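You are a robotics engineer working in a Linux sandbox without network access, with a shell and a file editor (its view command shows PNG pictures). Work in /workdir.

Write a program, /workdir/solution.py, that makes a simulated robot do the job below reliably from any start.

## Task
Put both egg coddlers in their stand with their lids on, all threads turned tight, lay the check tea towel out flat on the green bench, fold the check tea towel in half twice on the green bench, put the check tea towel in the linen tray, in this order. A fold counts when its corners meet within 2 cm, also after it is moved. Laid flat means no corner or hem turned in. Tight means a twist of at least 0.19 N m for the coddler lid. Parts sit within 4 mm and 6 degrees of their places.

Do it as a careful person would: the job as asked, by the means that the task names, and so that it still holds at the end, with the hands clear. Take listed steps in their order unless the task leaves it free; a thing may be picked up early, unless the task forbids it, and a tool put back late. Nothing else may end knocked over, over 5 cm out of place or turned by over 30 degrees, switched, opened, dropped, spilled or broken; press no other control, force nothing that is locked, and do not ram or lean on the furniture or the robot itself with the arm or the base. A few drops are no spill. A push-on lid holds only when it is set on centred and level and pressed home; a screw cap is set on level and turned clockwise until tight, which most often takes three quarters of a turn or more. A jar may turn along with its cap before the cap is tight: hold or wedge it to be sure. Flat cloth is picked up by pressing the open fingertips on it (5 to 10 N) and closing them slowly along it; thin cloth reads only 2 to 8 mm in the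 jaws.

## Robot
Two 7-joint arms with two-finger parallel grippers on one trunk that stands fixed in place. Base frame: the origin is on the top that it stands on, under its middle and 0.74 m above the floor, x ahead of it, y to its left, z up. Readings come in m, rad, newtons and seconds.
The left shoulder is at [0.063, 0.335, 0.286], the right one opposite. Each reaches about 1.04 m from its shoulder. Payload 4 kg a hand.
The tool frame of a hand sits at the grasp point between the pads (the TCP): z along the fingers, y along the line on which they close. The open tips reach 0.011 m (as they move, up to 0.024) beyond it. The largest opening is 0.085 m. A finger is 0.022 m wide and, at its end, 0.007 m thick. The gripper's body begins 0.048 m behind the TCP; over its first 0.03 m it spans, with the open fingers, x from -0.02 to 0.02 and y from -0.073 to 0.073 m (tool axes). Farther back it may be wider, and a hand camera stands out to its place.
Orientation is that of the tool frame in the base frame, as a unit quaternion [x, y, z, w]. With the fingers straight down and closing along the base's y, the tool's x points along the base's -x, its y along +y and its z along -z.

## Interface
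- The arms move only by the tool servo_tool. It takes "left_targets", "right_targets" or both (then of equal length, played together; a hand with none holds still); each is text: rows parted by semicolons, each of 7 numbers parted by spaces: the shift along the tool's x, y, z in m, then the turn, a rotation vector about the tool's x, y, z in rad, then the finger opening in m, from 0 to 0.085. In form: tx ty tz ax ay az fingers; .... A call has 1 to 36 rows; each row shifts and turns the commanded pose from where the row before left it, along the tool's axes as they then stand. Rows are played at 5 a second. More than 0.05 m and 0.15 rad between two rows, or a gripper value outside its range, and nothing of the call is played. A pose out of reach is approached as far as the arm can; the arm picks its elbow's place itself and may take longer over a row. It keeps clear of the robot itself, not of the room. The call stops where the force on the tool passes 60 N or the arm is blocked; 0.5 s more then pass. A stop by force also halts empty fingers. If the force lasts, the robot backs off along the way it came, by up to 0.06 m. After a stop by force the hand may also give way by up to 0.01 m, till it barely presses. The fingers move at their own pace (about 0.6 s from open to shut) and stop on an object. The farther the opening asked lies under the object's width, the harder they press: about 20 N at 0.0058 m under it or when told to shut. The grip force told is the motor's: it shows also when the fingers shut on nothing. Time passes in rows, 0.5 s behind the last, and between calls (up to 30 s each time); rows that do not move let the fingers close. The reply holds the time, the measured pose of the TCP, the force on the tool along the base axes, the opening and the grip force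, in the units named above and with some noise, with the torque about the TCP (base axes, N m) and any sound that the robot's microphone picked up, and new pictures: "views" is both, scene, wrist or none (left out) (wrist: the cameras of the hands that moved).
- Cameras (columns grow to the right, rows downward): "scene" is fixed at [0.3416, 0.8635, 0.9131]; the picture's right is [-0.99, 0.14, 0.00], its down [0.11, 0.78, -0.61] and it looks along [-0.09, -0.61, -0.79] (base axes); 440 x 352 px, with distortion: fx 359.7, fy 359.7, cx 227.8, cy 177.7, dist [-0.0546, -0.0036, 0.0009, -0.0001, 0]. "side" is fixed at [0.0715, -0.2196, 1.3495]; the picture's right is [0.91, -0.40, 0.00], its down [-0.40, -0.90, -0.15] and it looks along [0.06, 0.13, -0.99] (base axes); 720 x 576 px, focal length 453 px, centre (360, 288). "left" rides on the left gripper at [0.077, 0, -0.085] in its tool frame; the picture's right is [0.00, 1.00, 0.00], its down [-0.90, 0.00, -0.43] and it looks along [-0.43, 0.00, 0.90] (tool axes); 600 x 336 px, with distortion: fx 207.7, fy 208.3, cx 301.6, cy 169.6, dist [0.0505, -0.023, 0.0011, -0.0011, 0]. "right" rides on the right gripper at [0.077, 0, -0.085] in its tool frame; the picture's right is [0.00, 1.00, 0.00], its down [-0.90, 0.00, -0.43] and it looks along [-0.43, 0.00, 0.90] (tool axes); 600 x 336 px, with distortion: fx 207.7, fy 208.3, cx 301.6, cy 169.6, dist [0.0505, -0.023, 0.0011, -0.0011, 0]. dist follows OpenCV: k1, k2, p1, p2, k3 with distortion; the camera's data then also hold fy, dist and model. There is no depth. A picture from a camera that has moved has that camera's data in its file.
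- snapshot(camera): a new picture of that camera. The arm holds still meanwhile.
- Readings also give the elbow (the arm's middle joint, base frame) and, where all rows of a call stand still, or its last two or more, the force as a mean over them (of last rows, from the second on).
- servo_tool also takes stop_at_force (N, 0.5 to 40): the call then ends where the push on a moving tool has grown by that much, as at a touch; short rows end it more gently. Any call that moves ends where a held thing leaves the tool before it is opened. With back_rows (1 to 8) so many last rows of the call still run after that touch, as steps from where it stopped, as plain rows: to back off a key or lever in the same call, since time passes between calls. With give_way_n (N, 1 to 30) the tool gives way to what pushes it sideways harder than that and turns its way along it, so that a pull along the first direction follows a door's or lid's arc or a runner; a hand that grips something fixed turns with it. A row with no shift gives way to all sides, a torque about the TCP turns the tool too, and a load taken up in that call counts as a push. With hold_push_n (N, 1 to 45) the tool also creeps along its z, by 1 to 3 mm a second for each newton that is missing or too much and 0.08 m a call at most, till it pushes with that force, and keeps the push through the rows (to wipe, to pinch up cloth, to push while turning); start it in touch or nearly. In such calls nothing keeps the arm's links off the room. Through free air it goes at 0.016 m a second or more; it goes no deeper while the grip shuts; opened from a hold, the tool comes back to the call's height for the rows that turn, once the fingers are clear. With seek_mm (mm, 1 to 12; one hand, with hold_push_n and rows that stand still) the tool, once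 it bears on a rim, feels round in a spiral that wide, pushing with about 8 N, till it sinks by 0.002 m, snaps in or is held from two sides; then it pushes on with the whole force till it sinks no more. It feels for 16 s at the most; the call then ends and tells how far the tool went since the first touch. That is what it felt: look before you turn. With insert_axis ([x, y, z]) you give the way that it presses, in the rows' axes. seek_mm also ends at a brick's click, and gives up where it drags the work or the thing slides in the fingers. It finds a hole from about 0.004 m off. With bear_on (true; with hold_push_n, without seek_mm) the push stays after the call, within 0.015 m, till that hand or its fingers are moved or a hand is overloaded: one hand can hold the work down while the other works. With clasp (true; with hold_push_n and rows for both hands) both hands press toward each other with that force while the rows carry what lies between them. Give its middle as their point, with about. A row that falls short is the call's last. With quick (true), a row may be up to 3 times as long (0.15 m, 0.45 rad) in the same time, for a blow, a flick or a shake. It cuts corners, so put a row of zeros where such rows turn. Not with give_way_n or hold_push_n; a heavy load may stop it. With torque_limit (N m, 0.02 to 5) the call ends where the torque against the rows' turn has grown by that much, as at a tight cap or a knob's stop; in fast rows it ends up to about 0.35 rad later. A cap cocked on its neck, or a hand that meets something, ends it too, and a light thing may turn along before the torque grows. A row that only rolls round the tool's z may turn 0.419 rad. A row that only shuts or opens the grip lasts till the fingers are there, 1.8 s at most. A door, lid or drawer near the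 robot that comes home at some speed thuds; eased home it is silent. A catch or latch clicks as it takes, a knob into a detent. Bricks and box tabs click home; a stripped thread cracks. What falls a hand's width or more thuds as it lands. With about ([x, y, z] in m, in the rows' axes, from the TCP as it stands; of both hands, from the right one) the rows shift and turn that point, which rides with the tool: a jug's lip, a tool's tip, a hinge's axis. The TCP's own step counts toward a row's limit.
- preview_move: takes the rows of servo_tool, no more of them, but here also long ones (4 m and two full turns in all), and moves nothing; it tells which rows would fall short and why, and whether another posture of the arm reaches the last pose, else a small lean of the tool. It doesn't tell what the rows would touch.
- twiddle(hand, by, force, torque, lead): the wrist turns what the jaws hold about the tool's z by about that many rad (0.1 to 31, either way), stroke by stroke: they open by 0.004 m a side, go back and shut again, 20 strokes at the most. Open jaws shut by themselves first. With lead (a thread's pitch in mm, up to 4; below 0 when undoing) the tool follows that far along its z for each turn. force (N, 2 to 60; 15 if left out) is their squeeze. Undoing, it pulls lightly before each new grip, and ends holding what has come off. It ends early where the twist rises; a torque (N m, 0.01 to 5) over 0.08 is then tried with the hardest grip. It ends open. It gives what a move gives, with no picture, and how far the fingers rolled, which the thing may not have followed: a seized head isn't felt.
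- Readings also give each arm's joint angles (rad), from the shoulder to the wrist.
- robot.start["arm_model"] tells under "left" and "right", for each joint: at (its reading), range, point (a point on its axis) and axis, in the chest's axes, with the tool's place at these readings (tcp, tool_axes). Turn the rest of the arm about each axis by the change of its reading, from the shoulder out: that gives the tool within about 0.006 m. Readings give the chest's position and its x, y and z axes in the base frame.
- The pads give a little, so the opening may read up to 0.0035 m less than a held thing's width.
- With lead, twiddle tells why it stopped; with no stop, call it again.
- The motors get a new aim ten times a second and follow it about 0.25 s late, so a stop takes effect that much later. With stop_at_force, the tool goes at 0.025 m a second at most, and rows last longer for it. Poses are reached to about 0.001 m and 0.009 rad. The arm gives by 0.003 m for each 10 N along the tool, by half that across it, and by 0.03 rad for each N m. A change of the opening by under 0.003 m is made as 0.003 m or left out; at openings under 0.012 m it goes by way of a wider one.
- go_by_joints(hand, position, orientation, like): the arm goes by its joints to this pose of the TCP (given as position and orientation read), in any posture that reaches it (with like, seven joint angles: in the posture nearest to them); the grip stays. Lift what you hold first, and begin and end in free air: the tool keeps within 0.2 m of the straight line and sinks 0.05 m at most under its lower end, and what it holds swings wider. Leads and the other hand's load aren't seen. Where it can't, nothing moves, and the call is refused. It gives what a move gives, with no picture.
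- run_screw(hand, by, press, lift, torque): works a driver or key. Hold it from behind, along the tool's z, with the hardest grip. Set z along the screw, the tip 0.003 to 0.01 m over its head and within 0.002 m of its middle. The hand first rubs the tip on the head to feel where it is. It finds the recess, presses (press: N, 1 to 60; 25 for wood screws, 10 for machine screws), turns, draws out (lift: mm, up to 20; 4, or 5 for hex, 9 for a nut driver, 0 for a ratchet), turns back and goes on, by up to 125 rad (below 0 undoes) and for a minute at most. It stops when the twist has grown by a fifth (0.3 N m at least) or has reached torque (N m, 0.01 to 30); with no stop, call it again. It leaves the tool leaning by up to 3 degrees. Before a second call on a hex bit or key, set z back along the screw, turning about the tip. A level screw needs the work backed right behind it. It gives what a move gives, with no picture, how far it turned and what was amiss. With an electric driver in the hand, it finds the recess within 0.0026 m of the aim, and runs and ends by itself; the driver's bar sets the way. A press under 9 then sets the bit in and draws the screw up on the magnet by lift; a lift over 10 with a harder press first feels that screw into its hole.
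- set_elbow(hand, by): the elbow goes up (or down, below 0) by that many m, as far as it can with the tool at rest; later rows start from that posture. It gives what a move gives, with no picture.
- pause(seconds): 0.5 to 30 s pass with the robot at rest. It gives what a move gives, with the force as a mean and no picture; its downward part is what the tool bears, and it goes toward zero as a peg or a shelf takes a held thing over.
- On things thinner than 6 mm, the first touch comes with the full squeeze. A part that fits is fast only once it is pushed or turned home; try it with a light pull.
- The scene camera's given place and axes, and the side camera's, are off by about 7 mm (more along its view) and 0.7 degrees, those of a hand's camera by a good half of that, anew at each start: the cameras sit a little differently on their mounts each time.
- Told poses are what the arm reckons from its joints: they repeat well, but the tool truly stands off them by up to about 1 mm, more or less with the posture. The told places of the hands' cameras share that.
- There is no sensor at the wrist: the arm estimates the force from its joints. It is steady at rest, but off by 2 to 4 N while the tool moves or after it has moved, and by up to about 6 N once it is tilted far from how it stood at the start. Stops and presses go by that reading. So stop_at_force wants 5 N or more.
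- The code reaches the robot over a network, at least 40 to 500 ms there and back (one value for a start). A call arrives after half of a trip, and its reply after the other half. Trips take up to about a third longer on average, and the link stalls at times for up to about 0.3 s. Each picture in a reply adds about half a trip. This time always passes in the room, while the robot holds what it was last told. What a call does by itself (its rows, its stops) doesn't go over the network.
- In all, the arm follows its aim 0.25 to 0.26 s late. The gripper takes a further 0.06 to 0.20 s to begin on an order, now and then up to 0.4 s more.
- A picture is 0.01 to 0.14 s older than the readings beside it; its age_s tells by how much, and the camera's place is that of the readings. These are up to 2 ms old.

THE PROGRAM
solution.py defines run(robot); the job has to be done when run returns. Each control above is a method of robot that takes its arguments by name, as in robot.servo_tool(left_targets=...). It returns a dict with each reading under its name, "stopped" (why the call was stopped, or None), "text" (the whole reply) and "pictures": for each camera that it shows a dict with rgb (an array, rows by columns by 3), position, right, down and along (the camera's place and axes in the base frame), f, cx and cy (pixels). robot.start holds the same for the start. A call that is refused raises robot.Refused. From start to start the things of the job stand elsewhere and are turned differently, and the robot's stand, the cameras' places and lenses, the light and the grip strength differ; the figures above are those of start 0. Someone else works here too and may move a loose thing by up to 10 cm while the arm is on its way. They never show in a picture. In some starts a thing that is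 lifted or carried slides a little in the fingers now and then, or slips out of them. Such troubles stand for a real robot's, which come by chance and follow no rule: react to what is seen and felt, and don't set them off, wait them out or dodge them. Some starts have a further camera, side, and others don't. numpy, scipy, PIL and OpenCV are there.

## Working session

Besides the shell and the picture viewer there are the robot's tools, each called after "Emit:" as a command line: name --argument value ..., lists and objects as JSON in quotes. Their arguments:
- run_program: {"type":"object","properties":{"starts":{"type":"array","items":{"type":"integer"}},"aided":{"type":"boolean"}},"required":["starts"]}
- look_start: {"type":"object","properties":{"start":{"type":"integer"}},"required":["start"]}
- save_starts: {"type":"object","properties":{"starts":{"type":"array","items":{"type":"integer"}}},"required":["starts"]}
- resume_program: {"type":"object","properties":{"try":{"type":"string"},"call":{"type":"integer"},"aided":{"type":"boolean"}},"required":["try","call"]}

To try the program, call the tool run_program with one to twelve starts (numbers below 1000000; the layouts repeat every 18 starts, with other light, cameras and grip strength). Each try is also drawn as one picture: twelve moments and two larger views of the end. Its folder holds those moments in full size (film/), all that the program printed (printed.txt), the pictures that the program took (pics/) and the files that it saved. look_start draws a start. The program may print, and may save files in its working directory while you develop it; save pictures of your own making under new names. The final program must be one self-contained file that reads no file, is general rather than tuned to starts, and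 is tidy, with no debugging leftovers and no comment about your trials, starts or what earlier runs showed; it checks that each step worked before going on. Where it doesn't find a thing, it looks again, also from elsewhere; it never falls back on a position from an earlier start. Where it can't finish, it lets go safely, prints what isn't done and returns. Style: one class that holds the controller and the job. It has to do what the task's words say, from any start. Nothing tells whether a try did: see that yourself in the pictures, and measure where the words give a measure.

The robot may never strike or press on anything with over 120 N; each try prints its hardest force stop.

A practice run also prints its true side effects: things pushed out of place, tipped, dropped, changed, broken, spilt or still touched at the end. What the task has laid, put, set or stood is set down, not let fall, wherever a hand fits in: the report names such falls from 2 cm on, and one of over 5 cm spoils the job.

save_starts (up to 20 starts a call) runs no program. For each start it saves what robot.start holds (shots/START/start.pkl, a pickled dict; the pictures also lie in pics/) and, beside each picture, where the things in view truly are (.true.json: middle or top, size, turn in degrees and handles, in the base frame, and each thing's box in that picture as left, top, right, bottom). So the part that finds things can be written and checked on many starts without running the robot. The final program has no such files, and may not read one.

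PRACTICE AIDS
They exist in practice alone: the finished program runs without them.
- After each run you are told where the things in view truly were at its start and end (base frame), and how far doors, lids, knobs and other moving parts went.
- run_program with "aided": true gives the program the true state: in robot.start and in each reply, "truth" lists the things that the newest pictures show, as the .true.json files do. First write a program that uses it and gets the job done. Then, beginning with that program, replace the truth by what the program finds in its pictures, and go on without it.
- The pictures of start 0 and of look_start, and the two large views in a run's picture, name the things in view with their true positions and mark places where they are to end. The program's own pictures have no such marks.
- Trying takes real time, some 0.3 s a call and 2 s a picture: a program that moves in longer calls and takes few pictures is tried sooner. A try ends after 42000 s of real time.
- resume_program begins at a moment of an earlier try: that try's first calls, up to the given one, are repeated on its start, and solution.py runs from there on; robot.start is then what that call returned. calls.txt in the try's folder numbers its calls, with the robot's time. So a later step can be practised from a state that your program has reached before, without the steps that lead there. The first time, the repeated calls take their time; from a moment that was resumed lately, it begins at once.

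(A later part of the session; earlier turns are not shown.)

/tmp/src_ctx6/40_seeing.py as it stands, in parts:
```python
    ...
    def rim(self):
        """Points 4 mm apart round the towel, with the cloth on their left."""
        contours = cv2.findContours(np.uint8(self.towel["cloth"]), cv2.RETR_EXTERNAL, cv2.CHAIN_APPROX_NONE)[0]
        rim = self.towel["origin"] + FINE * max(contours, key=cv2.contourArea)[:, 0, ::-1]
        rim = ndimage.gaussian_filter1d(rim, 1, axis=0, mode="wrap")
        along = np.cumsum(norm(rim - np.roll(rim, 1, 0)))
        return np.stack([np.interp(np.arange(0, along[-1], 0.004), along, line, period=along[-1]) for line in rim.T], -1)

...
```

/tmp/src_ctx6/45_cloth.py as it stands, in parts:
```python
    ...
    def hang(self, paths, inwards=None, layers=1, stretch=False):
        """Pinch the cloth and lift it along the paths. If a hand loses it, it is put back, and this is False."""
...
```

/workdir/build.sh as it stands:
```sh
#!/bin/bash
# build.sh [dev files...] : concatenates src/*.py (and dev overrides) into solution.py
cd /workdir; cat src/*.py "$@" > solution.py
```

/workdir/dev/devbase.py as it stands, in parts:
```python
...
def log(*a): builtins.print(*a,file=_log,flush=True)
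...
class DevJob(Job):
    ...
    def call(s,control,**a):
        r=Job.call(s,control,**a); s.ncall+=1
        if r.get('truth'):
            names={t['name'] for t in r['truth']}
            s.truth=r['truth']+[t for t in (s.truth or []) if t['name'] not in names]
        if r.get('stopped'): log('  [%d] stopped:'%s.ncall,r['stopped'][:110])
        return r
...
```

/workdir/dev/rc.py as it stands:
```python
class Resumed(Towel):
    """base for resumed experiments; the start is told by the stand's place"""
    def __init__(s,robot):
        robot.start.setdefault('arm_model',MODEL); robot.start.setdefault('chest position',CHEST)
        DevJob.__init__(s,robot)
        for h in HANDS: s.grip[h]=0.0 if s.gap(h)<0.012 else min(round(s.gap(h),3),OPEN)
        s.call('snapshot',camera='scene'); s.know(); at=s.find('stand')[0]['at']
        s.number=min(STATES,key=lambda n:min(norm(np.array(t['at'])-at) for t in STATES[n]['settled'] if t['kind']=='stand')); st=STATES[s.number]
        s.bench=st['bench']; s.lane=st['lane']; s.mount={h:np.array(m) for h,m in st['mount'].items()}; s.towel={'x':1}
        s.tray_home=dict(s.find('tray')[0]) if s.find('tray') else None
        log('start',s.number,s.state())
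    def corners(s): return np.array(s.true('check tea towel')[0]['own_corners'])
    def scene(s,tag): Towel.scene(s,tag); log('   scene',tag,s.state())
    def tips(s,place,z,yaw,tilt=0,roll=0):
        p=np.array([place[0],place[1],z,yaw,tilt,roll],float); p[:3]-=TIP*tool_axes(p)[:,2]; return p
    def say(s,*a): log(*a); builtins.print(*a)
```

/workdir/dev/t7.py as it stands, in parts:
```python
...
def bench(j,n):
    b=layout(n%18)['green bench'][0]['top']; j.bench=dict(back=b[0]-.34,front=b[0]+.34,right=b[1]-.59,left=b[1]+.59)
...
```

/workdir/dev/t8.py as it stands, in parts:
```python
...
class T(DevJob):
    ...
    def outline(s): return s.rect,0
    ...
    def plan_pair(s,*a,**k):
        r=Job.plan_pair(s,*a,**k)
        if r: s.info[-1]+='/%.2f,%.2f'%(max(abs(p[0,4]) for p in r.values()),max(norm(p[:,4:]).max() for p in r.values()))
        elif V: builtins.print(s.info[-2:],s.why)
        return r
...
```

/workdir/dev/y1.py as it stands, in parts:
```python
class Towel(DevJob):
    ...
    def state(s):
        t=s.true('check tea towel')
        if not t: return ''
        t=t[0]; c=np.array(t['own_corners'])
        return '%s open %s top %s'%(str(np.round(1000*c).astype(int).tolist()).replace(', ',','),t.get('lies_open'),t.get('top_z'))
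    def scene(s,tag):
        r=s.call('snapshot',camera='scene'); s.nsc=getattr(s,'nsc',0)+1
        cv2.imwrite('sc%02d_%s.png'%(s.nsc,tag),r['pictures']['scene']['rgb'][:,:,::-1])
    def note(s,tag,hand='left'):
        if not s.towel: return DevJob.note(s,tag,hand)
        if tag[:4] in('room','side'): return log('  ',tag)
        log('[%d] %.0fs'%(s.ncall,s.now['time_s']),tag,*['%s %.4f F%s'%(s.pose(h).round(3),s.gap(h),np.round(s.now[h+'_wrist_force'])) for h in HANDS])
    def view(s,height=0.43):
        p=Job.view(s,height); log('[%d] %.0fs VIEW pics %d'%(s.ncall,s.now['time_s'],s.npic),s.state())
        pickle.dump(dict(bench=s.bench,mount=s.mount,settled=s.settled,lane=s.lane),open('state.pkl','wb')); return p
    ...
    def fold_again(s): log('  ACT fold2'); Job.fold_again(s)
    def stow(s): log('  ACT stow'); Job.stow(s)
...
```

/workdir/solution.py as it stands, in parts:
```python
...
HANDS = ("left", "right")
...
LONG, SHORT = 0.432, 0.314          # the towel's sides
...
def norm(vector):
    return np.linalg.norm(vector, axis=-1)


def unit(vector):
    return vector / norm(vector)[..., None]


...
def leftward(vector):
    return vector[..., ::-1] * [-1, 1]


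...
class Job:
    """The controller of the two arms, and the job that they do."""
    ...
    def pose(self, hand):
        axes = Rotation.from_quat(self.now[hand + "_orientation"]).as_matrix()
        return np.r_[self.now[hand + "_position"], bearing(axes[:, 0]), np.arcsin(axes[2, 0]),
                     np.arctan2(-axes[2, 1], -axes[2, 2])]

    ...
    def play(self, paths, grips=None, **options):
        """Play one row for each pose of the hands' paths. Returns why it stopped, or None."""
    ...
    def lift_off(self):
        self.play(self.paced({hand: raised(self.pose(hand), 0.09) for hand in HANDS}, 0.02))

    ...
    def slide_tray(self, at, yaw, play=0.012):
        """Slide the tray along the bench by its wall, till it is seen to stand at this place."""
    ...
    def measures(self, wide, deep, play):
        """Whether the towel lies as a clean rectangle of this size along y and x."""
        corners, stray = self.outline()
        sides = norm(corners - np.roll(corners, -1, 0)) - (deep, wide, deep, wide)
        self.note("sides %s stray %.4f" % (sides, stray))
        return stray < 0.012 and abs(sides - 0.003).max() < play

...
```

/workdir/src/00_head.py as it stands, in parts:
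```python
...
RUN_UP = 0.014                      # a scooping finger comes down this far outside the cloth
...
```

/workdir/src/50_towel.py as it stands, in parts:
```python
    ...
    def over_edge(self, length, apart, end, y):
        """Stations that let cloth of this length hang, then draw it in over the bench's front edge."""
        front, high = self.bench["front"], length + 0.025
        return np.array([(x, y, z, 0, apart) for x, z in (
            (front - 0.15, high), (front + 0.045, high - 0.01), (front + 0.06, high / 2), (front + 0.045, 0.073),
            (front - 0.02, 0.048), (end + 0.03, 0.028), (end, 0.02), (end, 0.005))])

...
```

```bash
cd /workdir && cat runs/025_start26/log.txt | cut -c1-330; ls runs/025_start26; cat dev/top.py dev/crop.py; cat tile.py
```

```text
start 26 [[517,-157,1],[517,159,1],[521,159,2],[519,-154,3]] open 0.51 top 0.009
[3] 235s VIEW pics 2 [[517,-157,1],[517,159,1],[521,159,2],[519,-154,3]] open 0.51 top 0.009
   sides [0.0017 0.0047 0.0056 0.0027] stray 0.0078
  ACT fold2
   room [ 0.0202  0.0239 -0.0503  0.0202] twist [9.9835 6.1095 7.2549 3.3809]
[6] 244s pressed [ 0.325 -0.138  0.025 -0.013  0.015  0.18 ] 0.0064 F[ 0. -6. 13.] [ 0.501 -0.134  0.025 -0.011  0.005  0.196] 0.0024 F[-4. -4. 14.]
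[8] 248s hang [ 0.324 -0.045  0.101 -0.008 -0.     0.004] 0.0040 F[-0.  0.  1.] [ 0.502 -0.047  0.101 -0.006  0.    -0.002] 0.0024 F[-2.  0.  2.]
   scene hang [[519,-48,76],[512,153,1],[515,153,2],[511,-47,92]] open 0.34 top 0.092
[10] 251s laid [ 0.326  0.142  0.038  0.     0.004 -0.01 ] 0.0044 F[0. 1. 6.] [ 0.505  0.143  0.037 -0.     0.004  0.002] 0.0024 F[-3.  0.  2.]
[15] 263s VIEW pics 4 [[525,151,5],[512,154,1],[516,154,2],[523,173,1]] open 0.27 top 0.024
   sides [0.0032 0.0088 0.0127 0.0173] stray 0.0174
   sides [ 0.0032 -0.1482  0.0127 -0.1397] stray 0.0174
Traceback (most recent call last):
  File "solution.py", line 1612, in run
    try: job.main()
         ~~~~~~~~^^
  File "solution.py", line 1675, in main
    s.fold(s.fold_again,(SHORT,LONG/2),(SHORT/2,LONG/2)); s.say('fold2',s.state())
    ~~~~~~^^^^^^^^^^^^^^^^^^^^^^^^^^^^^^^^^^^^^^^^^^^^^^
  File "solution.py", line 1537, in fold
    raise RuntimeError("a fold came out badly")
RuntimeError: a fold came out badly

calls.txt
film
film.png
log.txt
look001.pkl
look002.pkl
look003.pkl
look004.pkl
pics
printed.txt
sc01_hang.png
solution.py
state.pkl
"""top views of look pairs: top.py dir:k[:half] ..."""
exec(open('/workdir/dev/v1.py').read().rsplit("if __name__",1)[0])
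ims=[];lab=[]
for a in sys.argv[1:]:
    d,k,*half=a.split(':'); half=float(half[0]) if half else 0.16; j,out,load=views(d); pics=load(int(k)); c=j.cloth.mean(0)
    ims.append(show(j,pics,box=(c[0]-half,c[0]+half,c[1]-half,c[1]+half),cell=half/200,marks=False)[:400,:400]); lab.append(a)
sheet(ims,min(4,len(ims)),labels=lab)
"""crops of the near hem in the hand pictures: crop.py RUN_start:pic ..."""
exec(open('/workdir/dev/v1.py').read().split("if __name__")[0].split('"""')[-1] if 0 else open('/workdir/dev/v1.py').read().rsplit("if __name__",1)[0])
ims=[];lab=[]
for a in sys.argv[1:]:
    d,k=a.split(':'); j,out,load=views(d); pics=load(int(k)); c=j.cloth.mean(0)
    ims.append(show(j,pics,box=(c[0]-.19,c[0]+.19,c[1]-.25,c[1]+.25),cell=0.001,marks=False)); lab.append(a)
sheet(ims,3,labels=lab)
import sys, cv2, numpy as np, os
# usage: tile.py out cols scale files...
out,cols,scale=sys.argv[1],int(sys.argv[2]),float(sys.argv[3])
ims=[]
for f in sys.argv[4:]:
    im=cv2.imread(f); im=cv2.resize(im,None,fx=scale,fy=scale,interpolation=cv2.INTER_CUBIC if scale>1 else cv2.INTER_AREA)
    cv2.putText(im,os.path.basename(f)[:-4],(4,16),0,0.5,(0,0,0),3); cv2.putText(im,os.path.basename(f)[:-4],(4,16),0,0.5,(0,255,255),1); ims.append(im)
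H=max(i.shape[0] for i in ims); W=max(i.shape[1] for i in ims)
ims=[cv2.copyMakeBorder(i,0,H-i.shape[0],0,W-i.shape[1],cv2.BORDER_CONSTANT) for i in ims]
while len(ims)%cols: ims.append(np.zeros_like(ims[0]))
cv2.imwrite(out,np.vstack([np.hstack(ims[i:i+cols]) for i in range(0,len(ims),cols)]))
```

```bash
cd /workdir && cat dev/v1.py; ls runs/025_start26/film runs/025_start26/pics; python3 dev/top.py 025_start26:1:0.2 025_start26:3:0.14
```

```text
"""sheet of the views of a run: python3 dev/v1.py RUN start..."""
exec(open('/workdir/dev/t7.py').read().split("if __name__")[0])
import re
def views(d):
    st=pickle.load(open(f'/workdir/runs/{d}/state.pkl','rb')); n=int(d.split('start')[1]); j=job(n); j.bench=st['bench']; j.mount=st['mount']; j.settled=st['settled']; j.lane=st['lane']
    txt=open(f'/workdir/runs/{d}/log.txt').read(); out=[]
    parts=re.split(r'VIEW pics (\d+)',txt)
    for k,rest in zip(parts[1::2],parts[2::2]):
        acts=re.findall(r'ACT (\w+ ?\d*)',rest); o=re.search(r'open (\S+)',rest)
        out.append((int(k),'+'.join(a.replace(' ','') for a in acts),o and o.group(1),'sides' in rest or 'ACT stow' in rest or 'ACT stow' in txt[:txt.index('VIEW pics '+k)]))
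    def load(k):
        pics=[j.develop(pickle.load(open(f'/workdir/runs/{d}/look%03d.pkl'%i,'rb'))) for i in (k-1,k)]
        for p in pics: j.hide(p,j.settled)
        j.map_towel(pics); return pics
    return j,out,load
def show(j,pics,box=None,cell=0.0027,marks=True):
    box=box or (j.bench['front']-.47,j.bench['front']+.01,j.lane-.27,j.lane+.27)
    P=grid(*box,cell); ims=[];D=[]
    for l in pics:
        px=j.project(l,np.dstack([P,np.full(P.shape[:2],0.002)])); ims.append(sample(l['rgb'],px)); D.append(norm(P-l['position'][:2])-(sample(l['seen'],px)>0.99))
    im=np.take_along_axis(np.array(ims),np.argmin(D,0)[None,...,None],0)[0].copy(); U=lambda p:tuple(map(int,((p[:2]-P[0,0])/cell)[::-1].round()))
    if not marks: return im
    m=np.uint8(j.towel_at('cloth',P)>0.5); cv2.drawContours(im,cv2.findContours(m,0,1)[0],-1,(0,90,0),1)
    for row,cs in j.hems():
        cv2.polylines(im,[np.int32([U(d) for d in row])],False,(0,0,255),2); cv2.putText(im,'%d'%(100*norm(row[0]-row[-1])+2),U(row[len(row)//2]),0,0.45,(0,0,0),1)
        for d,k in zip(row[[0,-1]],cs):
            if k: cv2.circle(im,U(d),5,(255,255,0),1)
    return im
if __name__=='__main__':
    ims=[];lab=[]
    for n in sys.argv[2:]:
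        j,out,load=views(f'{sys.argv[1]}_start{n}')
        for k,a,o,use in out:
            if use: ims.append(show(j,load(k))); lab.append(f'{n} p{k} {o} {a}'[:24])
    sheet(ims,8,labels=lab)
runs/025_start26/film:
00_235s.png
01_235s.png
02_235s.png
03_235s.png
04_248s.png
05_248s.png
06_248s.png
07_248s.png
08_263s.png
09_263s.png
10_263s.png
11_263s.png

runs/025_start26/pics:
120_right.json
120_right.png
121_scene.json
121_scene.png
122_left.json
122_left.png
123_right.json
123_right.png
130_scene.json
130_scene.png
136_left.json
136_left.png
137_right.json
137_right.pngTraceback (most recent call last):
  File "/workdir/dev/top.py", line 5, in <module>
    d,k,*half=a.split(':'); half=float(half[0]) if half else 0.16; j,out,load=views(d); pics=load(int(k)); c=j.cloth.mean(0)
                                                                                             ~~~~^^^^^^^^
  File "<string>", line 12, in load
FileNotFoundError: [Errno 2] No such file or directory: '/workdir/runs/025_start26/look000.pkl'
```

```bash
cd /workdir && python3 dev/top.py 025_start26:2:0.2 025_start26:4:0.14 && python3 tile.py view/b.png 2 1.3 runs/025_start26/pics/13[67]*.png runs/025_start26/sc01_hang.png
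```

```text
(no output)
```

View /workdir/view/a.png

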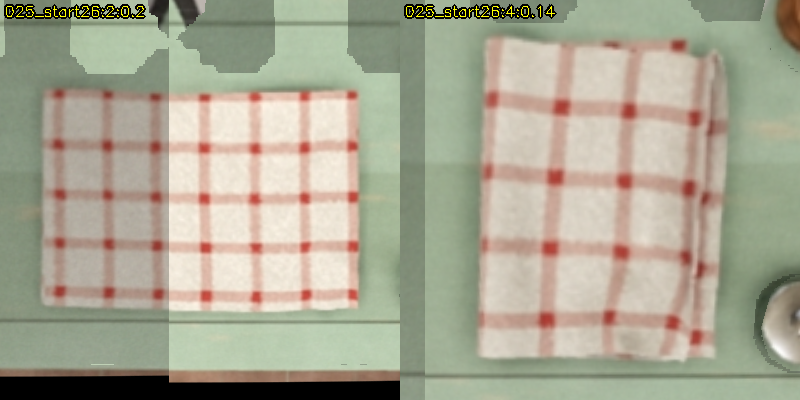

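View /workdir/view/b.png

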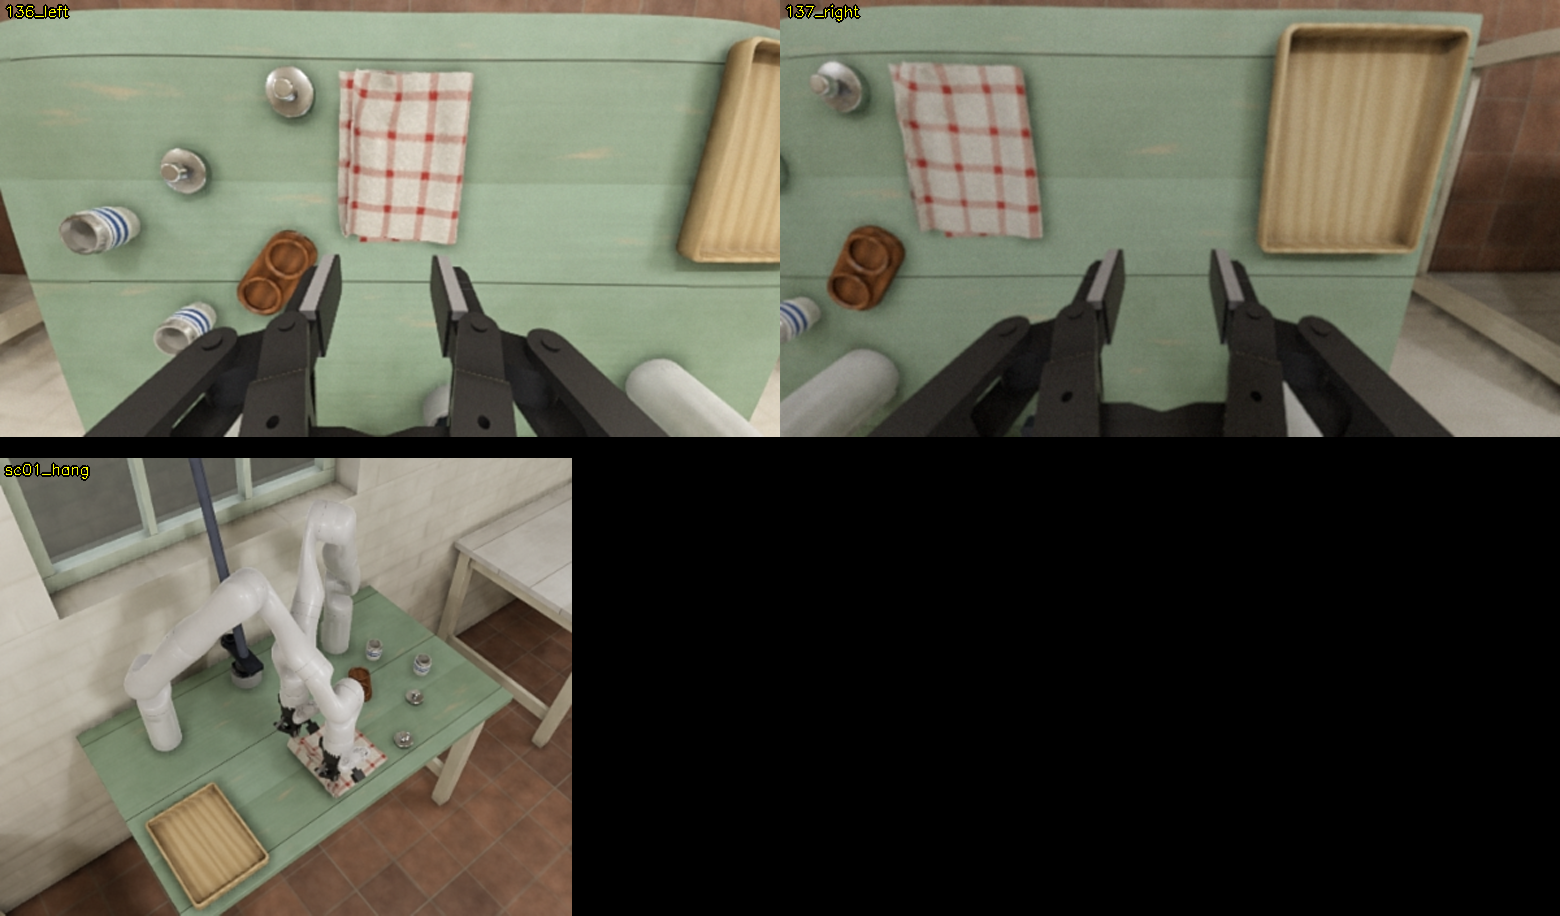

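```bash
cd /workdir && cat runs/023_start26/log.txt | cut -c1-260; echo; for n in 26 32; do awk '/ACT fold 2/{f=1} f' runs/022_start$n/log.txt | cut -c1-240 | head -24; echo; done; ls runs | grep -E '^0(18|19|20)'
```

```text
start 26 [[517,-157,1],[517,159,1],[521,159,2],[519,-154,3]] open 0.51 top 0.009
touch (0.42, -0.19) [(np.float64(24.0), 1.3), (np.float64(23.9), 13.2), (np.float64(23.9), 27.6)]
touch (0.42, -0.1) [(np.float64(26.0), 4.6), (np.float64(25.7), 13.8), (np.float64(25.5), 28.8)]
   unwind left
   unwind right
[21] 277s pressed [ 0.331 -0.152  0.023  3.138  0.    -0.052] 0.0440 F[-3.  2. 12.] [ 0.499 -0.15   0.023  0.004  0.002  0.054] 0.0428 F[-4. -1. 13.]
   M [-0.29, 0.1, 0.07] [-0.31, -0.06, -0.07]
[22] 280s plowed [ 0.332 -0.137  0.026 -3.134 -0.009 -0.19 ] 0.0080 F[-1. -3. 11.] [ 0.501 -0.136  0.026 -0.     0.004  0.204] 0.0084 F[-2. -5. 12.]
   scene plowed [[519,-133,1],[518,153,1],[522,153,2],[521,-134,5]] open 0.47 top 0.023
[24] 282s up [ 0.33  -0.074  0.084  3.14   0.008 -0.116] 0.0020 F[0. 2. 2.] [ 0.496 -0.077  0.084 -0.002 -0.     0.104] 0.0024 F[-0.  0.  1.]
   scene up [[514,-75,61],[518,153,1],[522,153,2],[514,-75,70]] open 0.39 top 0.07
[26] 286s over [ 0.331  0.139  0.038  3.138 -0.003  0.299] 0.0020 F[-0. -0.  2.] [ 0.497  0.139  0.039  0.     0.    -0.301] 0.0024 F[-1.  1.  2.]
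   scene over [[516,131,16],[518,155,1],[522,155,7],[516,135,25]] open 0.26 top 0.025
   scene released [[516,140,8],[518,154,1],[522,155,6],[516,151,7]] open 0.26 top 0.022
[33] 295s VIEW pics 2 [[516,140,8],[518,154,1],[522,155,6],[516,151,7]] open 0.26 top 0.022
[[516,140,8],[518,154,1],[522,155,6],[516,151,7]] open 0.26 top 0.022

  ACT fold 2
   room [ 0.0221  0.0221 -0.0183 -0.0183] twist [ 6.3696  4.4728 10.9261  9.0293]
[96] 244s pinched [ 0.496 -0.031  0.026 -1.559  0.008 -0.037] 0.0056 F[ 1.  1. 12.] [ 0.336 -0.03   0.025 -1.559 -0.005  0.048] 0.0064 F[-5.  1. 14.]
[98] 250s hang [ 0.422  0.155  0.207  0.006 -0.002 -0.054] 0.0056 F[-2.  1.  1.] [ 0.422 -0.004  0.208 -0.004 -0.     0.046] 0.0036 F[-2.  1.  2.]
[100] 256s laid [ 0.41   0.155  0.032  0.004  0.004 -0.048] 0.0052 F[-0.  1.  3.] [ 0.41  -0.005  0.032  0.004  0.006  0.054] 0.0036 F[-2.  1.  2.]
[105] 262s VIEW pics 26 [[529,178,1],[531,164,3],[475,183,3],[525,181,2]] open 0.26 top 0.026
   sides [0.0047 0.0007 0.0163 0.0037] stray 0.0102
  folded False
  ACT stow
[108] 264s VIEW pics 28 [[529,178,1],[531,164,3],[475,183,3],[525,181,2]] open 0.26 top 0.026
   tray [ 0.4198 -0.4054] -0.0 tray [-3.2  0.6] (0.55) 0.0
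[112] 274s tray [ 0.379  0.38   0.329  0.008  0.142 -0.001] 0.0852 F[-2.  0.  2.] [ 0.42  -0.51   0.041 -0.    -0.004 -0.002] 0.0068 F[-1.  1.  0.]
[118] 283s VIEW pics 30 [[529,178,1],[531,164,3],[475,183,3],[525,181,2]] open 0.26 top 0.026
   tray [ 0.4229 -0.1658] 0.2 tray [-4.1  1.2] (0.62) 0.0
[121] 286s VIEW pics 32 [[529,178,1],[531,164,3],[475,183,3],[525,181,2]] open 0.26 top 0.026
   room [-0.0317 -0.0317 -0.0545  0.0133] twist [10.742   8.2331  7.548   5.0391]
[124] 295s pinched [ 0.394  0.156  0.028 -1.519  0.05   0.086] 0.0072 F[-6. -0. 13.] [ 0.402  0.002  0.027 -1.506 -0.055  0.085] 0.0064 F[-4.  1. 12.]
[126] 301s hang [ 0.344 -0.016  0.165  0.002  0.044  0.002] 0.0024 F[0. 2. 2.] [ 0.502 -0.015  0.166  0.    -0.048 -0.   ] 0.0040 F[-2.  0.  1.]
[128] 304s laid [ 0.344 -0.213  0.041  0.002  0.05   0.002] 0.0024 F[-1.  2.  1.] [ 0.503 -0.211  0.044  0.    -0.048  0.006] 0.0044 F[-3.  2.  7.]
[133] 313s VIEW pics 34 [[437,-9,1],[447,-11,1],[334,-72,12],[333,-77,13]] open 0.3 top 0.049
[136] 315s VIEW pics 36 [[437,-9,1],[447,-11,1],[334,-72,12],[333,-77,13]] open 0.3 top 0.049
   tray [ 0.4232 -0.1656] -0.1 tray [-3.8  1.4] (0.53) 0.0
[140] 324s tray [ 0.38   0.381  0.33  -0.     0.15   0.004] 0.0852 F[-2.  3.  2.] [ 0.423 -0.061  0.042 -0.002 -0.002 -0.   ] 0.0112 F[-1.  1.  1.]
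[146] 332s VIEW pics 38 [[345,-132,5],[365,-132,1],[250,-145,8],[249,-145,10]] open 0.29 top 0.05

  ACT fold 2
   room [ 0.0187  0.0187 -0.0456 -0.0456] twist [ 6.0056  4.811  10.5754  9.3807]
[202] 609s pinched [ 0.4   -0.039  0.025 -1.569  0.01  -0.038] 0.0024 F[ 2. -2. 11.] [ 0.24  -0.035  0.026 -1.571 -0.01   0.052] 0.0024 F[-2.  0. 15.]
[204] 615s hang [ 0.328  0.18   0.209 -0.004 -0.006 -0.048] 0.0024 F[-1. -1. -0.] [ 0.328  0.021  0.208  0.006 -0.004  0.048] 0.0020 F[-1.  1. -0.]
[206] 621s laid [ 0.313  0.18   0.031 -0.002  0.006 -0.05 ] 0.0024 F[ 1. -1.  1.] [0.313 0.02  0.032 0.006 0.004 0.048] 0.0020 F[1. 1. 2.]
[211] 628s VIEW pics 37 [[321,122,1],[495,-27,-6],[433,195,1],[413,185,1]] open 0.28 top 0.054
   sides [ 0.0589  0.0759 -0.0307 -0.0115] stray 0.0347
  folded False
  ACT stow
[214] 630s VIEW pics 39 [[321,122,1],[495,-27,-6],[433,195,1],[413,185,1]] open 0.28 top 0.054
   tray [ 0.3225 -0.3189] -0.5 tray [-1.5 -0.9] (0.23) 0.0
[219] 641s tray [ 0.381  0.38   0.33  -0.004  0.146 -0.004] 0.0852 F[-1. -1. -0.] [ 0.322 -0.422  0.041 -0.006  0.004  0.002] 0.0072 F[-0.  1.  0.]
[225] 648s VIEW pics 41 [[321,122,1],[495,-27,-6],[433,195,1],[413,185,1]] open 0.28 top 0.054
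   tray [ 0.3324 -0.2106] -0.4 tray [ 2.4 -1.6] (0.63) 0.0
[228] 651s VIEW pics 43 [[321,122,1],[495,-27,-6],[433,195,1],[413,185,1]] open 0.28 top 0.054
   room [-0.0745 -0.0745 -0.0545  0.0133] twist [10.445   8.0956  7.7648  5.4153]
[231] 660s pinched [ 0.308  0.181  0.026 -1.478  0.051  0.087] 0.0028 F[-4. -1. 14.] [ 0.322  0.027  0.029 -1.47  -0.048  0.086] 0.0116 F[-3.  0. 12.]
[233] 666s hang [ 0.255 -0.06   0.165 -0.01   0.056  0.006] 0.0028 F[ 0. -1.  1.] [ 0.413 -0.062  0.166 -0.006 -0.054 -0.   ] 0.0048 F[ 1.  1. -1.]
[235] 670s laid [ 0.253 -0.257  0.042 -0.004  0.046 -0.006] 0.0028 F[-1. -1.  0.] [ 0.412 -0.257  0.043 -0.01  -0.046  0.006] 0.0048 F[0. 3. 7.]
[240] 679s VIEW pics 45 [[374,-83,45],[491,-155,-93],[236,-133,7],[288,-142,7]] open 0.33 top 0.062
[243] 681s VIEW pics 47 [[374,-83,45],[491,-155,-93],[236,-133,7],[288,-142,7]] open 0.33 top 0.062
   tray [ 0.3305 -0.2101] -0.1 tray [ 0.5 -1.1] (0.59) 0.0
[248] 692s tray [ 0.38   0.379  0.331 -0.     0.15   0.004] 0.0852 F[-1. -0.  1.] [ 0.331 -0.106  0.041 -0.004 -0.002 -0.004] 0.0068 F[ 2. -0.  0.]
[254] 701s VIEW pics 49 [[291,4,48],[519,-114,-43],[162,-12,7],[211,-28,7]] open 0.39 top 0.062

018_start87
019_start87
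020_start87
```

```bash
cd /workdir
cat > dev/zz.py <<'E'
class Trial(Resumed):
    shots=0
    def jaws(s,tag,hands=('right',)):
        for h in hands:
            r=s.call('snapshot',camera=h); s.shots+=1
            cv2.imwrite('j%02d_%s.png'%(s.shots,tag),r['pictures'][h]['rgb'][120:290,215:385,::-1])
        s.note(tag); log('      ',s.state())
    def spread(s):
        c=s.corners(); return round(1000*norm(c[:,None]-c).max())
E
cat > dev/z3.py <<'E'
class Experiment(Trial):
    def side_grips(s,ends,inset):
        along=unit(ends[1]-ends[0])
        return ends+np.outer((s.near,-s.far),along)+inset*leftward(along), leftward(along)
    def pinch(s,*a): Job.pinch(s,*a); s.jaws('pinched')
    def lay(s,st): s.jaws('hang'); Job.lay(s,st)
    def release(s):
        s.jaws('laid')
        poses={hand:np.tile(s.pose(hand),(4,1)) for hand in HANDS}
        s.play(poses,dict.fromkeys(HANDS,[0.008,0.016,0.024,0.024])); s.jaws('open')
        s.lift_off()
    def main(s):
        s.tray_home=None; s.near,s.far=0.025,0.045
        s.view(0.28); s.fold_again(); s.view(0.28); s.measures(SHORT/2,LONG/2,0.012); s.say('fold2',s.spread(),s.state())
        s.near,s.far=0.021,0.021
        s.stow(); s.say('stow',s.spread(),s.state())
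        s.slide_tray(s.tray_home['at'],s.tray_home['yaw']); s.say('home',s.spread(),s.state())
E
cat > dev/bz.sh <<'E'
#!/bin/bash
cd /workdir; ./build.sh dev/devbase.py dev/y1.py dev/model.py dev/states.py dev/rc.py dev/zz.py dev/$1.py && python3 -c "import ast;ast.parse(open('solution.py').read())"; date
E
chmod +x dev/bz.sh; dev/bz.sh z3
```

```text
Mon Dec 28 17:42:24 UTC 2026
```

Emit:
resume_program --try "022_start26" --call 93 --aided true

```text
start 26: the program ran to its end; ended at 343 s after 65 calls; force stops 0; side effects: none; picture: runs/026_start26/film.png
truly, at the start (base frame, m): coddler stand middle [0.251, 0.275, 0.01], turned -127.0 degrees; egg coddler middle [0.326, 0.482, 0.029], turned 47.0 degrees; egg coddler middle [0.178, 0.399, 0.029], turned -104.0 degrees; coddler lid middle [0.496, 0.233, 0.018], turned -57.0 degrees; coddler lid middle [0.399, 0.378, 0.018], turned 52.0 degrees; check tea towel middle [0.371, 0.056, 0.017], its own corners [[0.386, 0.178, 0.003], [0.307, 0.142, 0.001], [0.237, 0.003, 0.003], [0.506, -0.045, 0.001]], 31% lying open; green bench top [0.235, 0.05, 0.0], turned 90.0 degrees; dry tray top [0.313, -0.266, 0.006], turned 75.0 degrees; linen tray middle [0.313, -0.266, 0.015], turned 75.0 degrees
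truly, at the end (base frame, m): coddler stand middle [0.251, 0.275, 0.01], turned -127.0 degrees; egg coddler middle [0.326, 0.482, 0.029], turned 47.0 degrees; egg coddler middle [0.178, 0.399, 0.029], turned -104.0 degrees; coddler lid middle [0.496, 0.233, 0.018], turned -57.0 degrees; coddler lid middle [0.399, 0.378, 0.018], turned 52.0 degrees; check tea towel middle [0.423, -0.383, 0.011], its own corners [[0.523, -0.323, 0.014], [0.522, -0.308, 0.007], [0.526, -0.306, 0.011], [0.508, -0.319, 0.049]], 26% lying open; green bench top [0.235, 0.05, 0.0], turned 90.0 degrees; dry tray top [0.429, -0.405, 0.006], turned 90.0 degrees
fold2 31 [[512,167,18],[513,172,1],[518,174,6],[499,195,15]] open 0.26 top 0.033
stow 48 [[529,-60,14],[528,-43,7],[532,-42,13],[515,-57,51]] open 0.26 top 0.051
home 46 [[523,-323,14],[522,-308,7],[526,-306,11],[508,-319,49]] open 0.26 top 0.049
```

```bash
cd /workdir; d=$(ls -d runs/*_start26 | tail -1); cut -c1-200 $d/log.txt | grep -v room; python3 tile.py view/b.png 4 2 $d/j*.png
```

```text
start 26 [[517,-157,1],[517,159,1],[521,159,2],[519,-154,3]] open 0.51 top 0.009
[3] 235s VIEW pics 2 [[517,-157,1],[517,159,1],[521,159,2],[519,-154,3]] open 0.51 top 0.009
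  ACT fold2
[6] 248s pressed [ 0.328 -0.136  0.026  3.131 -0.049 -0.185] 0.0068 F[-1. -4. 12.] [ 0.478 -0.134  0.026 -0.017 -0.048  0.192] 0.0068 F[-4. -5. 12.]
[7] 248s pinched [ 0.328 -0.136  0.026  3.131 -0.049 -0.185] 0.0068 F[-1. -4. 12.] [ 0.478 -0.134  0.026 -0.017 -0.048  0.192] 0.0068 F[-4. -5. 12.]
       [[508,-136,14],[518,151,1],[524,149,3],[499,-143,24]] open 0.45 top 0.031
[10] 252s hang [ 0.327 -0.046  0.102  3.138 -0.054 -0.002] 0.0020 F[-2.  0.  2.] [ 0.478 -0.047  0.102  0.    -0.048  0.006] 0.0032 F[-1.  0.  1.]
       [[507,-48,93],[518,151,1],[524,149,2],[499,-56,101]] open 0.35 top 0.106
[11] 255s laid [ 0.329  0.142  0.038 -3.135 -0.048  0.004] 0.0020 F[ 3. -0.  2.] [ 0.482  0.143  0.039 -0.004 -0.054 -0.002] 0.0032 F[-5. -0.  3.]
[12] 255s laid [ 0.329  0.142  0.038 -3.135 -0.048  0.004] 0.0020 F[ 3. -0.  2.] [ 0.482  0.143  0.039 -0.004 -0.054 -0.002] 0.0032 F[-5. -0.  3.]
       [[511,142,30],[513,172,1],[518,174,5],[503,134,38]] open 0.24 top 0.043
[14] 257s open [ 0.327  0.142  0.038 -3.137 -0.048  0.004] 0.0240 F[-0.  1.  1.] [ 0.484  0.142  0.038  0.002 -0.054 -0.004] 0.0240 F[-2. -0.  2.]
       [[511,144,24],[513,172,1],[518,174,6],[506,128,33]] open 0.25 top 0.033
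[18] 265s VIEW pics 4 [[512,167,18],[513,172,1],[518,174,6],[499,195,15]] open 0.26 top 0.033
   sides [ 0.0081  0.0109 -0.0001  0.0044] stray 0.0221
fold2 31 [[512,167,18],[513,172,1],[518,174,6],[499,195,15]] open 0.26 top 0.033
  ACT stow
[21] 267s VIEW pics 6 [[512,167,18],[513,172,1],[518,174,6],[499,195,15]] open 0.26 top 0.033
   tray [ 0.4198 -0.4056] 0.2 tray [-3.2  0.4] (0.64) 0.0
[25] 277s tray [ 0.38   0.38   0.331 -0.004  0.146  0.002] 0.0852 F[-1.  1.  1.] [ 0.421 -0.509  0.041  0.     0.002 -0.008] 0.0068 F[0. 0. 2.]
[31] 287s VIEW pics 8 [[512,167,18],[513,172,1],[518,174,6],[499,195,15]] open 0.26 top 0.033
   tray [ 0.4319 -0.1417] 0.3 tray [-3.1  0.3] (0.65) 0.0
[34] 290s VIEW pics 10 [[512,167,18],[513,172,1],[518,174,6],[499,195,15]] open 0.26 top 0.033
   unwind left
   unwind right
[40] 308s pressed [0.343 0.035 0.026 0.066 0.008 0.186] 0.0108 F[-0. -5. 10.] [0.526 0.053 0.027 0.074 0.004 0.206] 0.0040 F[-1. -2. 12.]
[41] 308s pinched [0.343 0.035 0.026 0.066 0.008 0.186] 0.0108 F[-0. -5. 10.] [0.526 0.053 0.027 0.074 0.004 0.206] 0.0040 F[-1. -2. 12.]
       [[520,174,10],[522,176,1],[527,178,4],[514,208,6]] open 0.24 top 0.025
[44] 312s hang [ 0.339 -0.012  0.101  0.01  -0.004  0.006] 0.0084 F[0. 3. 1.] [ 0.522 -0.012  0.1    0.008  0.002  0.004] 0.0024 F[-2.  1.  2.]
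       [[525,79,7],[525,90,1],[529,92,2],[516,121,7]] open 0.2 top 0.097
[45] 314s laid [ 0.342 -0.182  0.04   0.01   0.004 -0.   ] 0.0084 F[-2.  1.  2.] [ 0.524 -0.181  0.041  0.01  -0.002 -0.004] 0.0024 F[-2.  1.  2.]
[46] 314s laid [ 0.342 -0.182  0.04   0.01   0.004 -0.   ] 0.0084 F[-2.  1.  2.] [ 0.524 -0.181  0.041  0.01  -0.002 -0.004] 0.0024 F[-2.  1.  2.]
       [[529,-60,15],[528,-43,7],[532,-42,13],[515,-57,51]] open 0.23 top 0.051
[48] 317s open [ 0.342 -0.182  0.04   0.012  0.004 -0.002] 0.0236 F[-2.  1.  1.] [ 0.524 -0.181  0.041  0.01  -0.002 -0.004] 0.0244 F[-1.  0.  1.]
       [[529,-59,14],[528,-43,7],[532,-42,13],[515,-57,51]] open 0.25 top 0.051
[52] 322s VIEW pics 12 [[529,-60,14],[528,-43,7],[532,-42,13],[515,-57,51]] open 0.26 top 0.051
stow 48 [[529,-60,14],[528,-43,7],[532,-42,13],[515,-57,51]] open 0.26 top 0.051
[55] 324s VIEW pics 14 [[529,-60,14],[528,-43,7],[532,-42,13],[515,-57,51]] open 0.26 top 0.051
   tray [ 0.4261 -0.141 ] 0.3 tray [-8.9  1. ] (0.54) 0.0
[59] 332s tray [ 0.382  0.38   0.33  -0.     0.15   0.002] 0.0852 F[0. 0. 0.] [ 0.426 -0.245  0.042  0.008  0.002 -0.002] 0.0068 F[-1. -1.  2.]
[65] 343s VIEW pics 16 [[523,-323,14],[522,-308,7],[526,-306,11],[508,-319,49]] open 0.26 top 0.049
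   tray [ 0.4247 -0.4057] -0.2 tray [-4.3 -0.7] (0.59) 0.0
home 46 [[523,-323,14],[522,-308,7],[526,-306,11],[508,-319,49]] open 0.26 top 0.049
```

View /workdir/view/b.png

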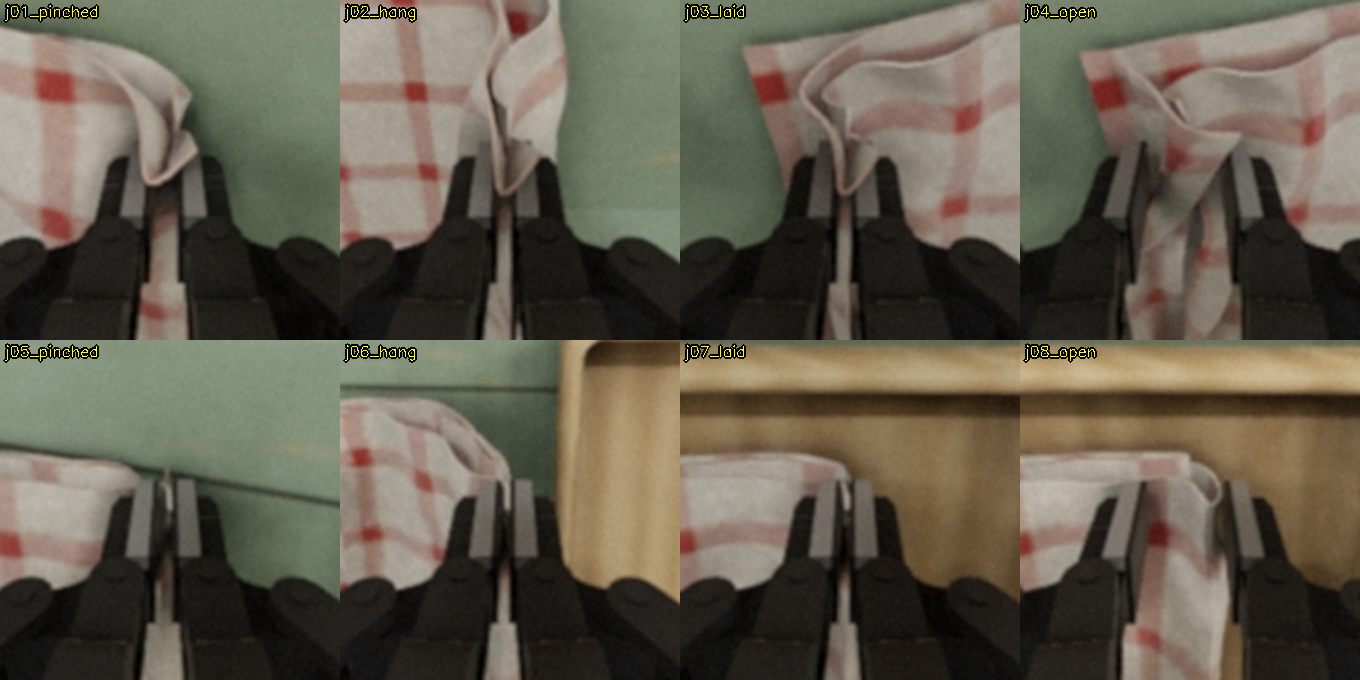

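```bash
cd /workdir
cat > dev/z3.py <<'E'
class Experiment(Trial):
    def pinch(s,*a): Job.pinch(s,*a); s.jaws('pinched',HANDS)
    def lay(s,st): s.jaws('hang',HANDS); s.scene('hang'); Job.lay(s,st)
    def rough(s,w):
        corners=s.outline()[0]
        ends=(corners[[0,1]]+corners[[3,2]])/2; along=unit(ends[1]-ends[0])
        places=ends+np.outer((0.014,-0.022),along)
        stations=s.over_edge(SHORT/2,norm(places[1]-places[0]),s.bench['front']-0.03-SHORT/2,0.0)
        for order in (-1,1):
            if paths:=s.plan_pair(places[::order],[leftward(along)]*2,stations):
                if s.hang(paths,(np.zeros(2),w)): s.lay(stations)
                return order
    def rehang(s,ends,bite,y):
        places,inward=s.side_grips(ends,bite)
        stations=s.over_edge(LONG/2-bite,norm(places[1]-places[0]),s.bench['front']-0.03-LONG/2+bite,y)
        if paths:=s.plan_pair(places,[inward]*2,stations):
            if s.hang(paths,(inward,bite+RUN_UP,0.005)): s.lay(stations)
    def main(s):
        s.view(0.28); order=s.rough(0.07); s.view(0.28); s.measures(LONG/2,SHORT/2,0.012); s.say('rough',order,s.spread(),s.state())
        c=s.outline()[0]
        s.rehang(c[[0,1]] if order==-1 else c[[2,3]],0.036,0.05); s.view(0.28); s.measures(SHORT/2,LONG/2,0.012); s.say('rehung',s.spread(),s.state())
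E
dev/bz.sh z3
```

```text
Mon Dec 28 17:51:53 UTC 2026
```

Emit:
resume_program --try "022_start26" --call 93 --aided true

```text
start 26: the program ran to its end; ended at 273 s after 22 calls; force stops 0; side effects: none; picture: runs/027_start26/film.png
truly, at the start (base frame, m): coddler stand middle [0.251, 0.275, 0.01], turned -127.0 degrees; egg coddler middle [0.326, 0.482, 0.029], turned 47.0 degrees; egg coddler middle [0.178, 0.399, 0.029], turned -104.0 degrees; coddler lid middle [0.496, 0.233, 0.018], turned -57.0 degrees; coddler lid middle [0.399, 0.378, 0.018], turned 52.0 degrees; check tea towel middle [0.371, 0.056, 0.017], its own corners [[0.386, 0.178, 0.003], [0.307, 0.142, 0.001], [0.237, 0.003, 0.003], [0.506, -0.045, 0.001]], 31% lying open; green bench top [0.235, 0.05, 0.0], turned 90.0 degrees; dry tray top [0.313, -0.266, 0.006], turned 75.0 degrees; linen tray middle [0.313, -0.266, 0.015], turned 75.0 degrees
truly, at the end (base frame, m): coddler stand middle [0.251, 0.275, 0.01], turned -127.0 degrees; egg coddler middle [0.326, 0.482, 0.029], turned 47.0 degrees; egg coddler middle [0.178, 0.399, 0.029], turned -104.0 degrees; coddler lid middle [0.496, 0.233, 0.018], turned -57.0 degrees; coddler lid middle [0.399, 0.378, 0.018], turned 52.0 degrees; check tea towel middle [0.434, 0.011, 0.004], its own corners [[0.52, 0.108, 0.001], [0.499, 0.117, 0.003], [0.492, 0.122, 0.001], [0.509, 0.113, 0.006]], 27% lying open; green bench top [0.235, 0.05, 0.0], turned 90.0 degrees; dry tray top [0.423, -0.406, 0.006], turned 90.0 degrees; linen tray middle [0.423, -0.406, 0.015], turned 90.0 degrees
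rough -1 31 [[520,108,1],[499,117,3],[492,122,1],[509,113,6]] open 0.27 top 0.019
FAILED ^^^^^^^^^^^^^^^^^^^^^^^^^^^^^^^^^^^^^^^^^^^^^^^^^^^^^^^^^
  File "solution.py", line 1150, in travel_both
    raise RuntimeError("the hands find no free way")
RuntimeError: the hands find no free way
```

```bash
cd /workdir && cat > dev/rep.sh <<'E'
#!/bin/bash
# rep.sh [grep pattern] : sheet of the newest run's jaw pictures, scene pictures and top views
cd /workdir; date; d=$(ls -d runs/*_start* | tail -1); grep -E "${1:-sides|Error|room|stopped}" $d/log.txt | cut -c1-200
python3 dev/top.py $(grep -o 'VIEW pics [0-9]*' $d/log.txt | awk -v d=$(basename $d) 'NR>1{print d":"$3":0.17"}') 2>&1 | tail -1
python3 - $d <<'P'
import sys,glob,cv2,numpy as np,os
d=sys.argv[1]; rows=[cv2.imread('view/a.png')]
def strip(fs,scale,crop=None):
    ims=[]
    for f in fs:
        im=cv2.imread(f); im=im[crop] if crop else im; im=cv2.resize(im,None,fx=scale,fy=scale,interpolation=cv2.INTER_CUBIC); cv2.putText(im,os.path.basename(f)[:-4],(2,12),0,0.4,(0,255,255),1); ims.append(im)
    n=max(1,1600//ims[0].shape[1]) if ims else 1
    return [np.hstack(ims[i:i+n]) for i in range(0,len(ims),n)]
rows+=strip(sorted(glob.glob(d+'/j*.png')),1.17)+strip(sorted(glob.glob(d+'/sc*.png')),2,(slice(150,350),slice(110,310)))
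W=max(r.shape[1] for r in rows); cv2.imwrite('view/b.png',np.vstack([cv2.copyMakeBorder(r,0,0,0,W-r.shape[1],0) for r in rows]))
P
E
chmod +x dev/rep.sh; dev/rep.sh 'sides|Error|room|stopped|pressed|hang|laid'
```

```text
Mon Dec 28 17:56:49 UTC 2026
   room [-0.0361 -0.0424 -0.0361  0.0239] twist [8.9864 5.8505 9.6554 6.5196]
[6] 246s pressed [ 0.503  0.002  0.026  0.002  0.01  -0.006] 0.0048 F[-1.  2. 12.] [ 0.32   0.005  0.026 -0.006  0.004  0.002] 0.0044 F[-1. -0. 13.]
[12] 252s hang [0.424 0.091 0.208 1.568 0.003 0.003] 0.0044 F[-1. -1.  0.] [ 0.423 -0.091  0.207  1.571  0.     0.003] 0.0040 F[-2. -0.  1.]
   scene hang [[435,103,43],[415,110,57],[415,114,61],[435,111,59]] open 0.06 top 0.213
[14] 258s laid [ 0.387  0.09   0.033  1.572 -0.003  0.   ] 0.0044 F[-1. -0.  6.] [ 0.387 -0.092  0.032  1.574  0.001 -0.007] 0.0044 F[-1.  2.  3.]
   sides [0.0014 0.0121 0.0157 0.0008] stray 0.0152
   room [-0.0715 -0.0715 -0.0509  0.0002] twist [8.9193 9.9456 5.8823 6.9086]
    s.rehang(c[[0,1]] if order==-1 else c[[2,3]],0.036,0.05); s.view(0.28); s.measures(SHORT/2,LONG/2,0.012); s.say('rehung',s.spread(),s.state())
  File "solution.py", line 1696, in rehang
    if s.hang(paths,(inward,bite+RUN_UP,0.005)): s.lay(stations)
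  File "solution.py", line 1255, in hang
    raise RuntimeError("the hands find no free way")
RuntimeError: the hands find no free way
```

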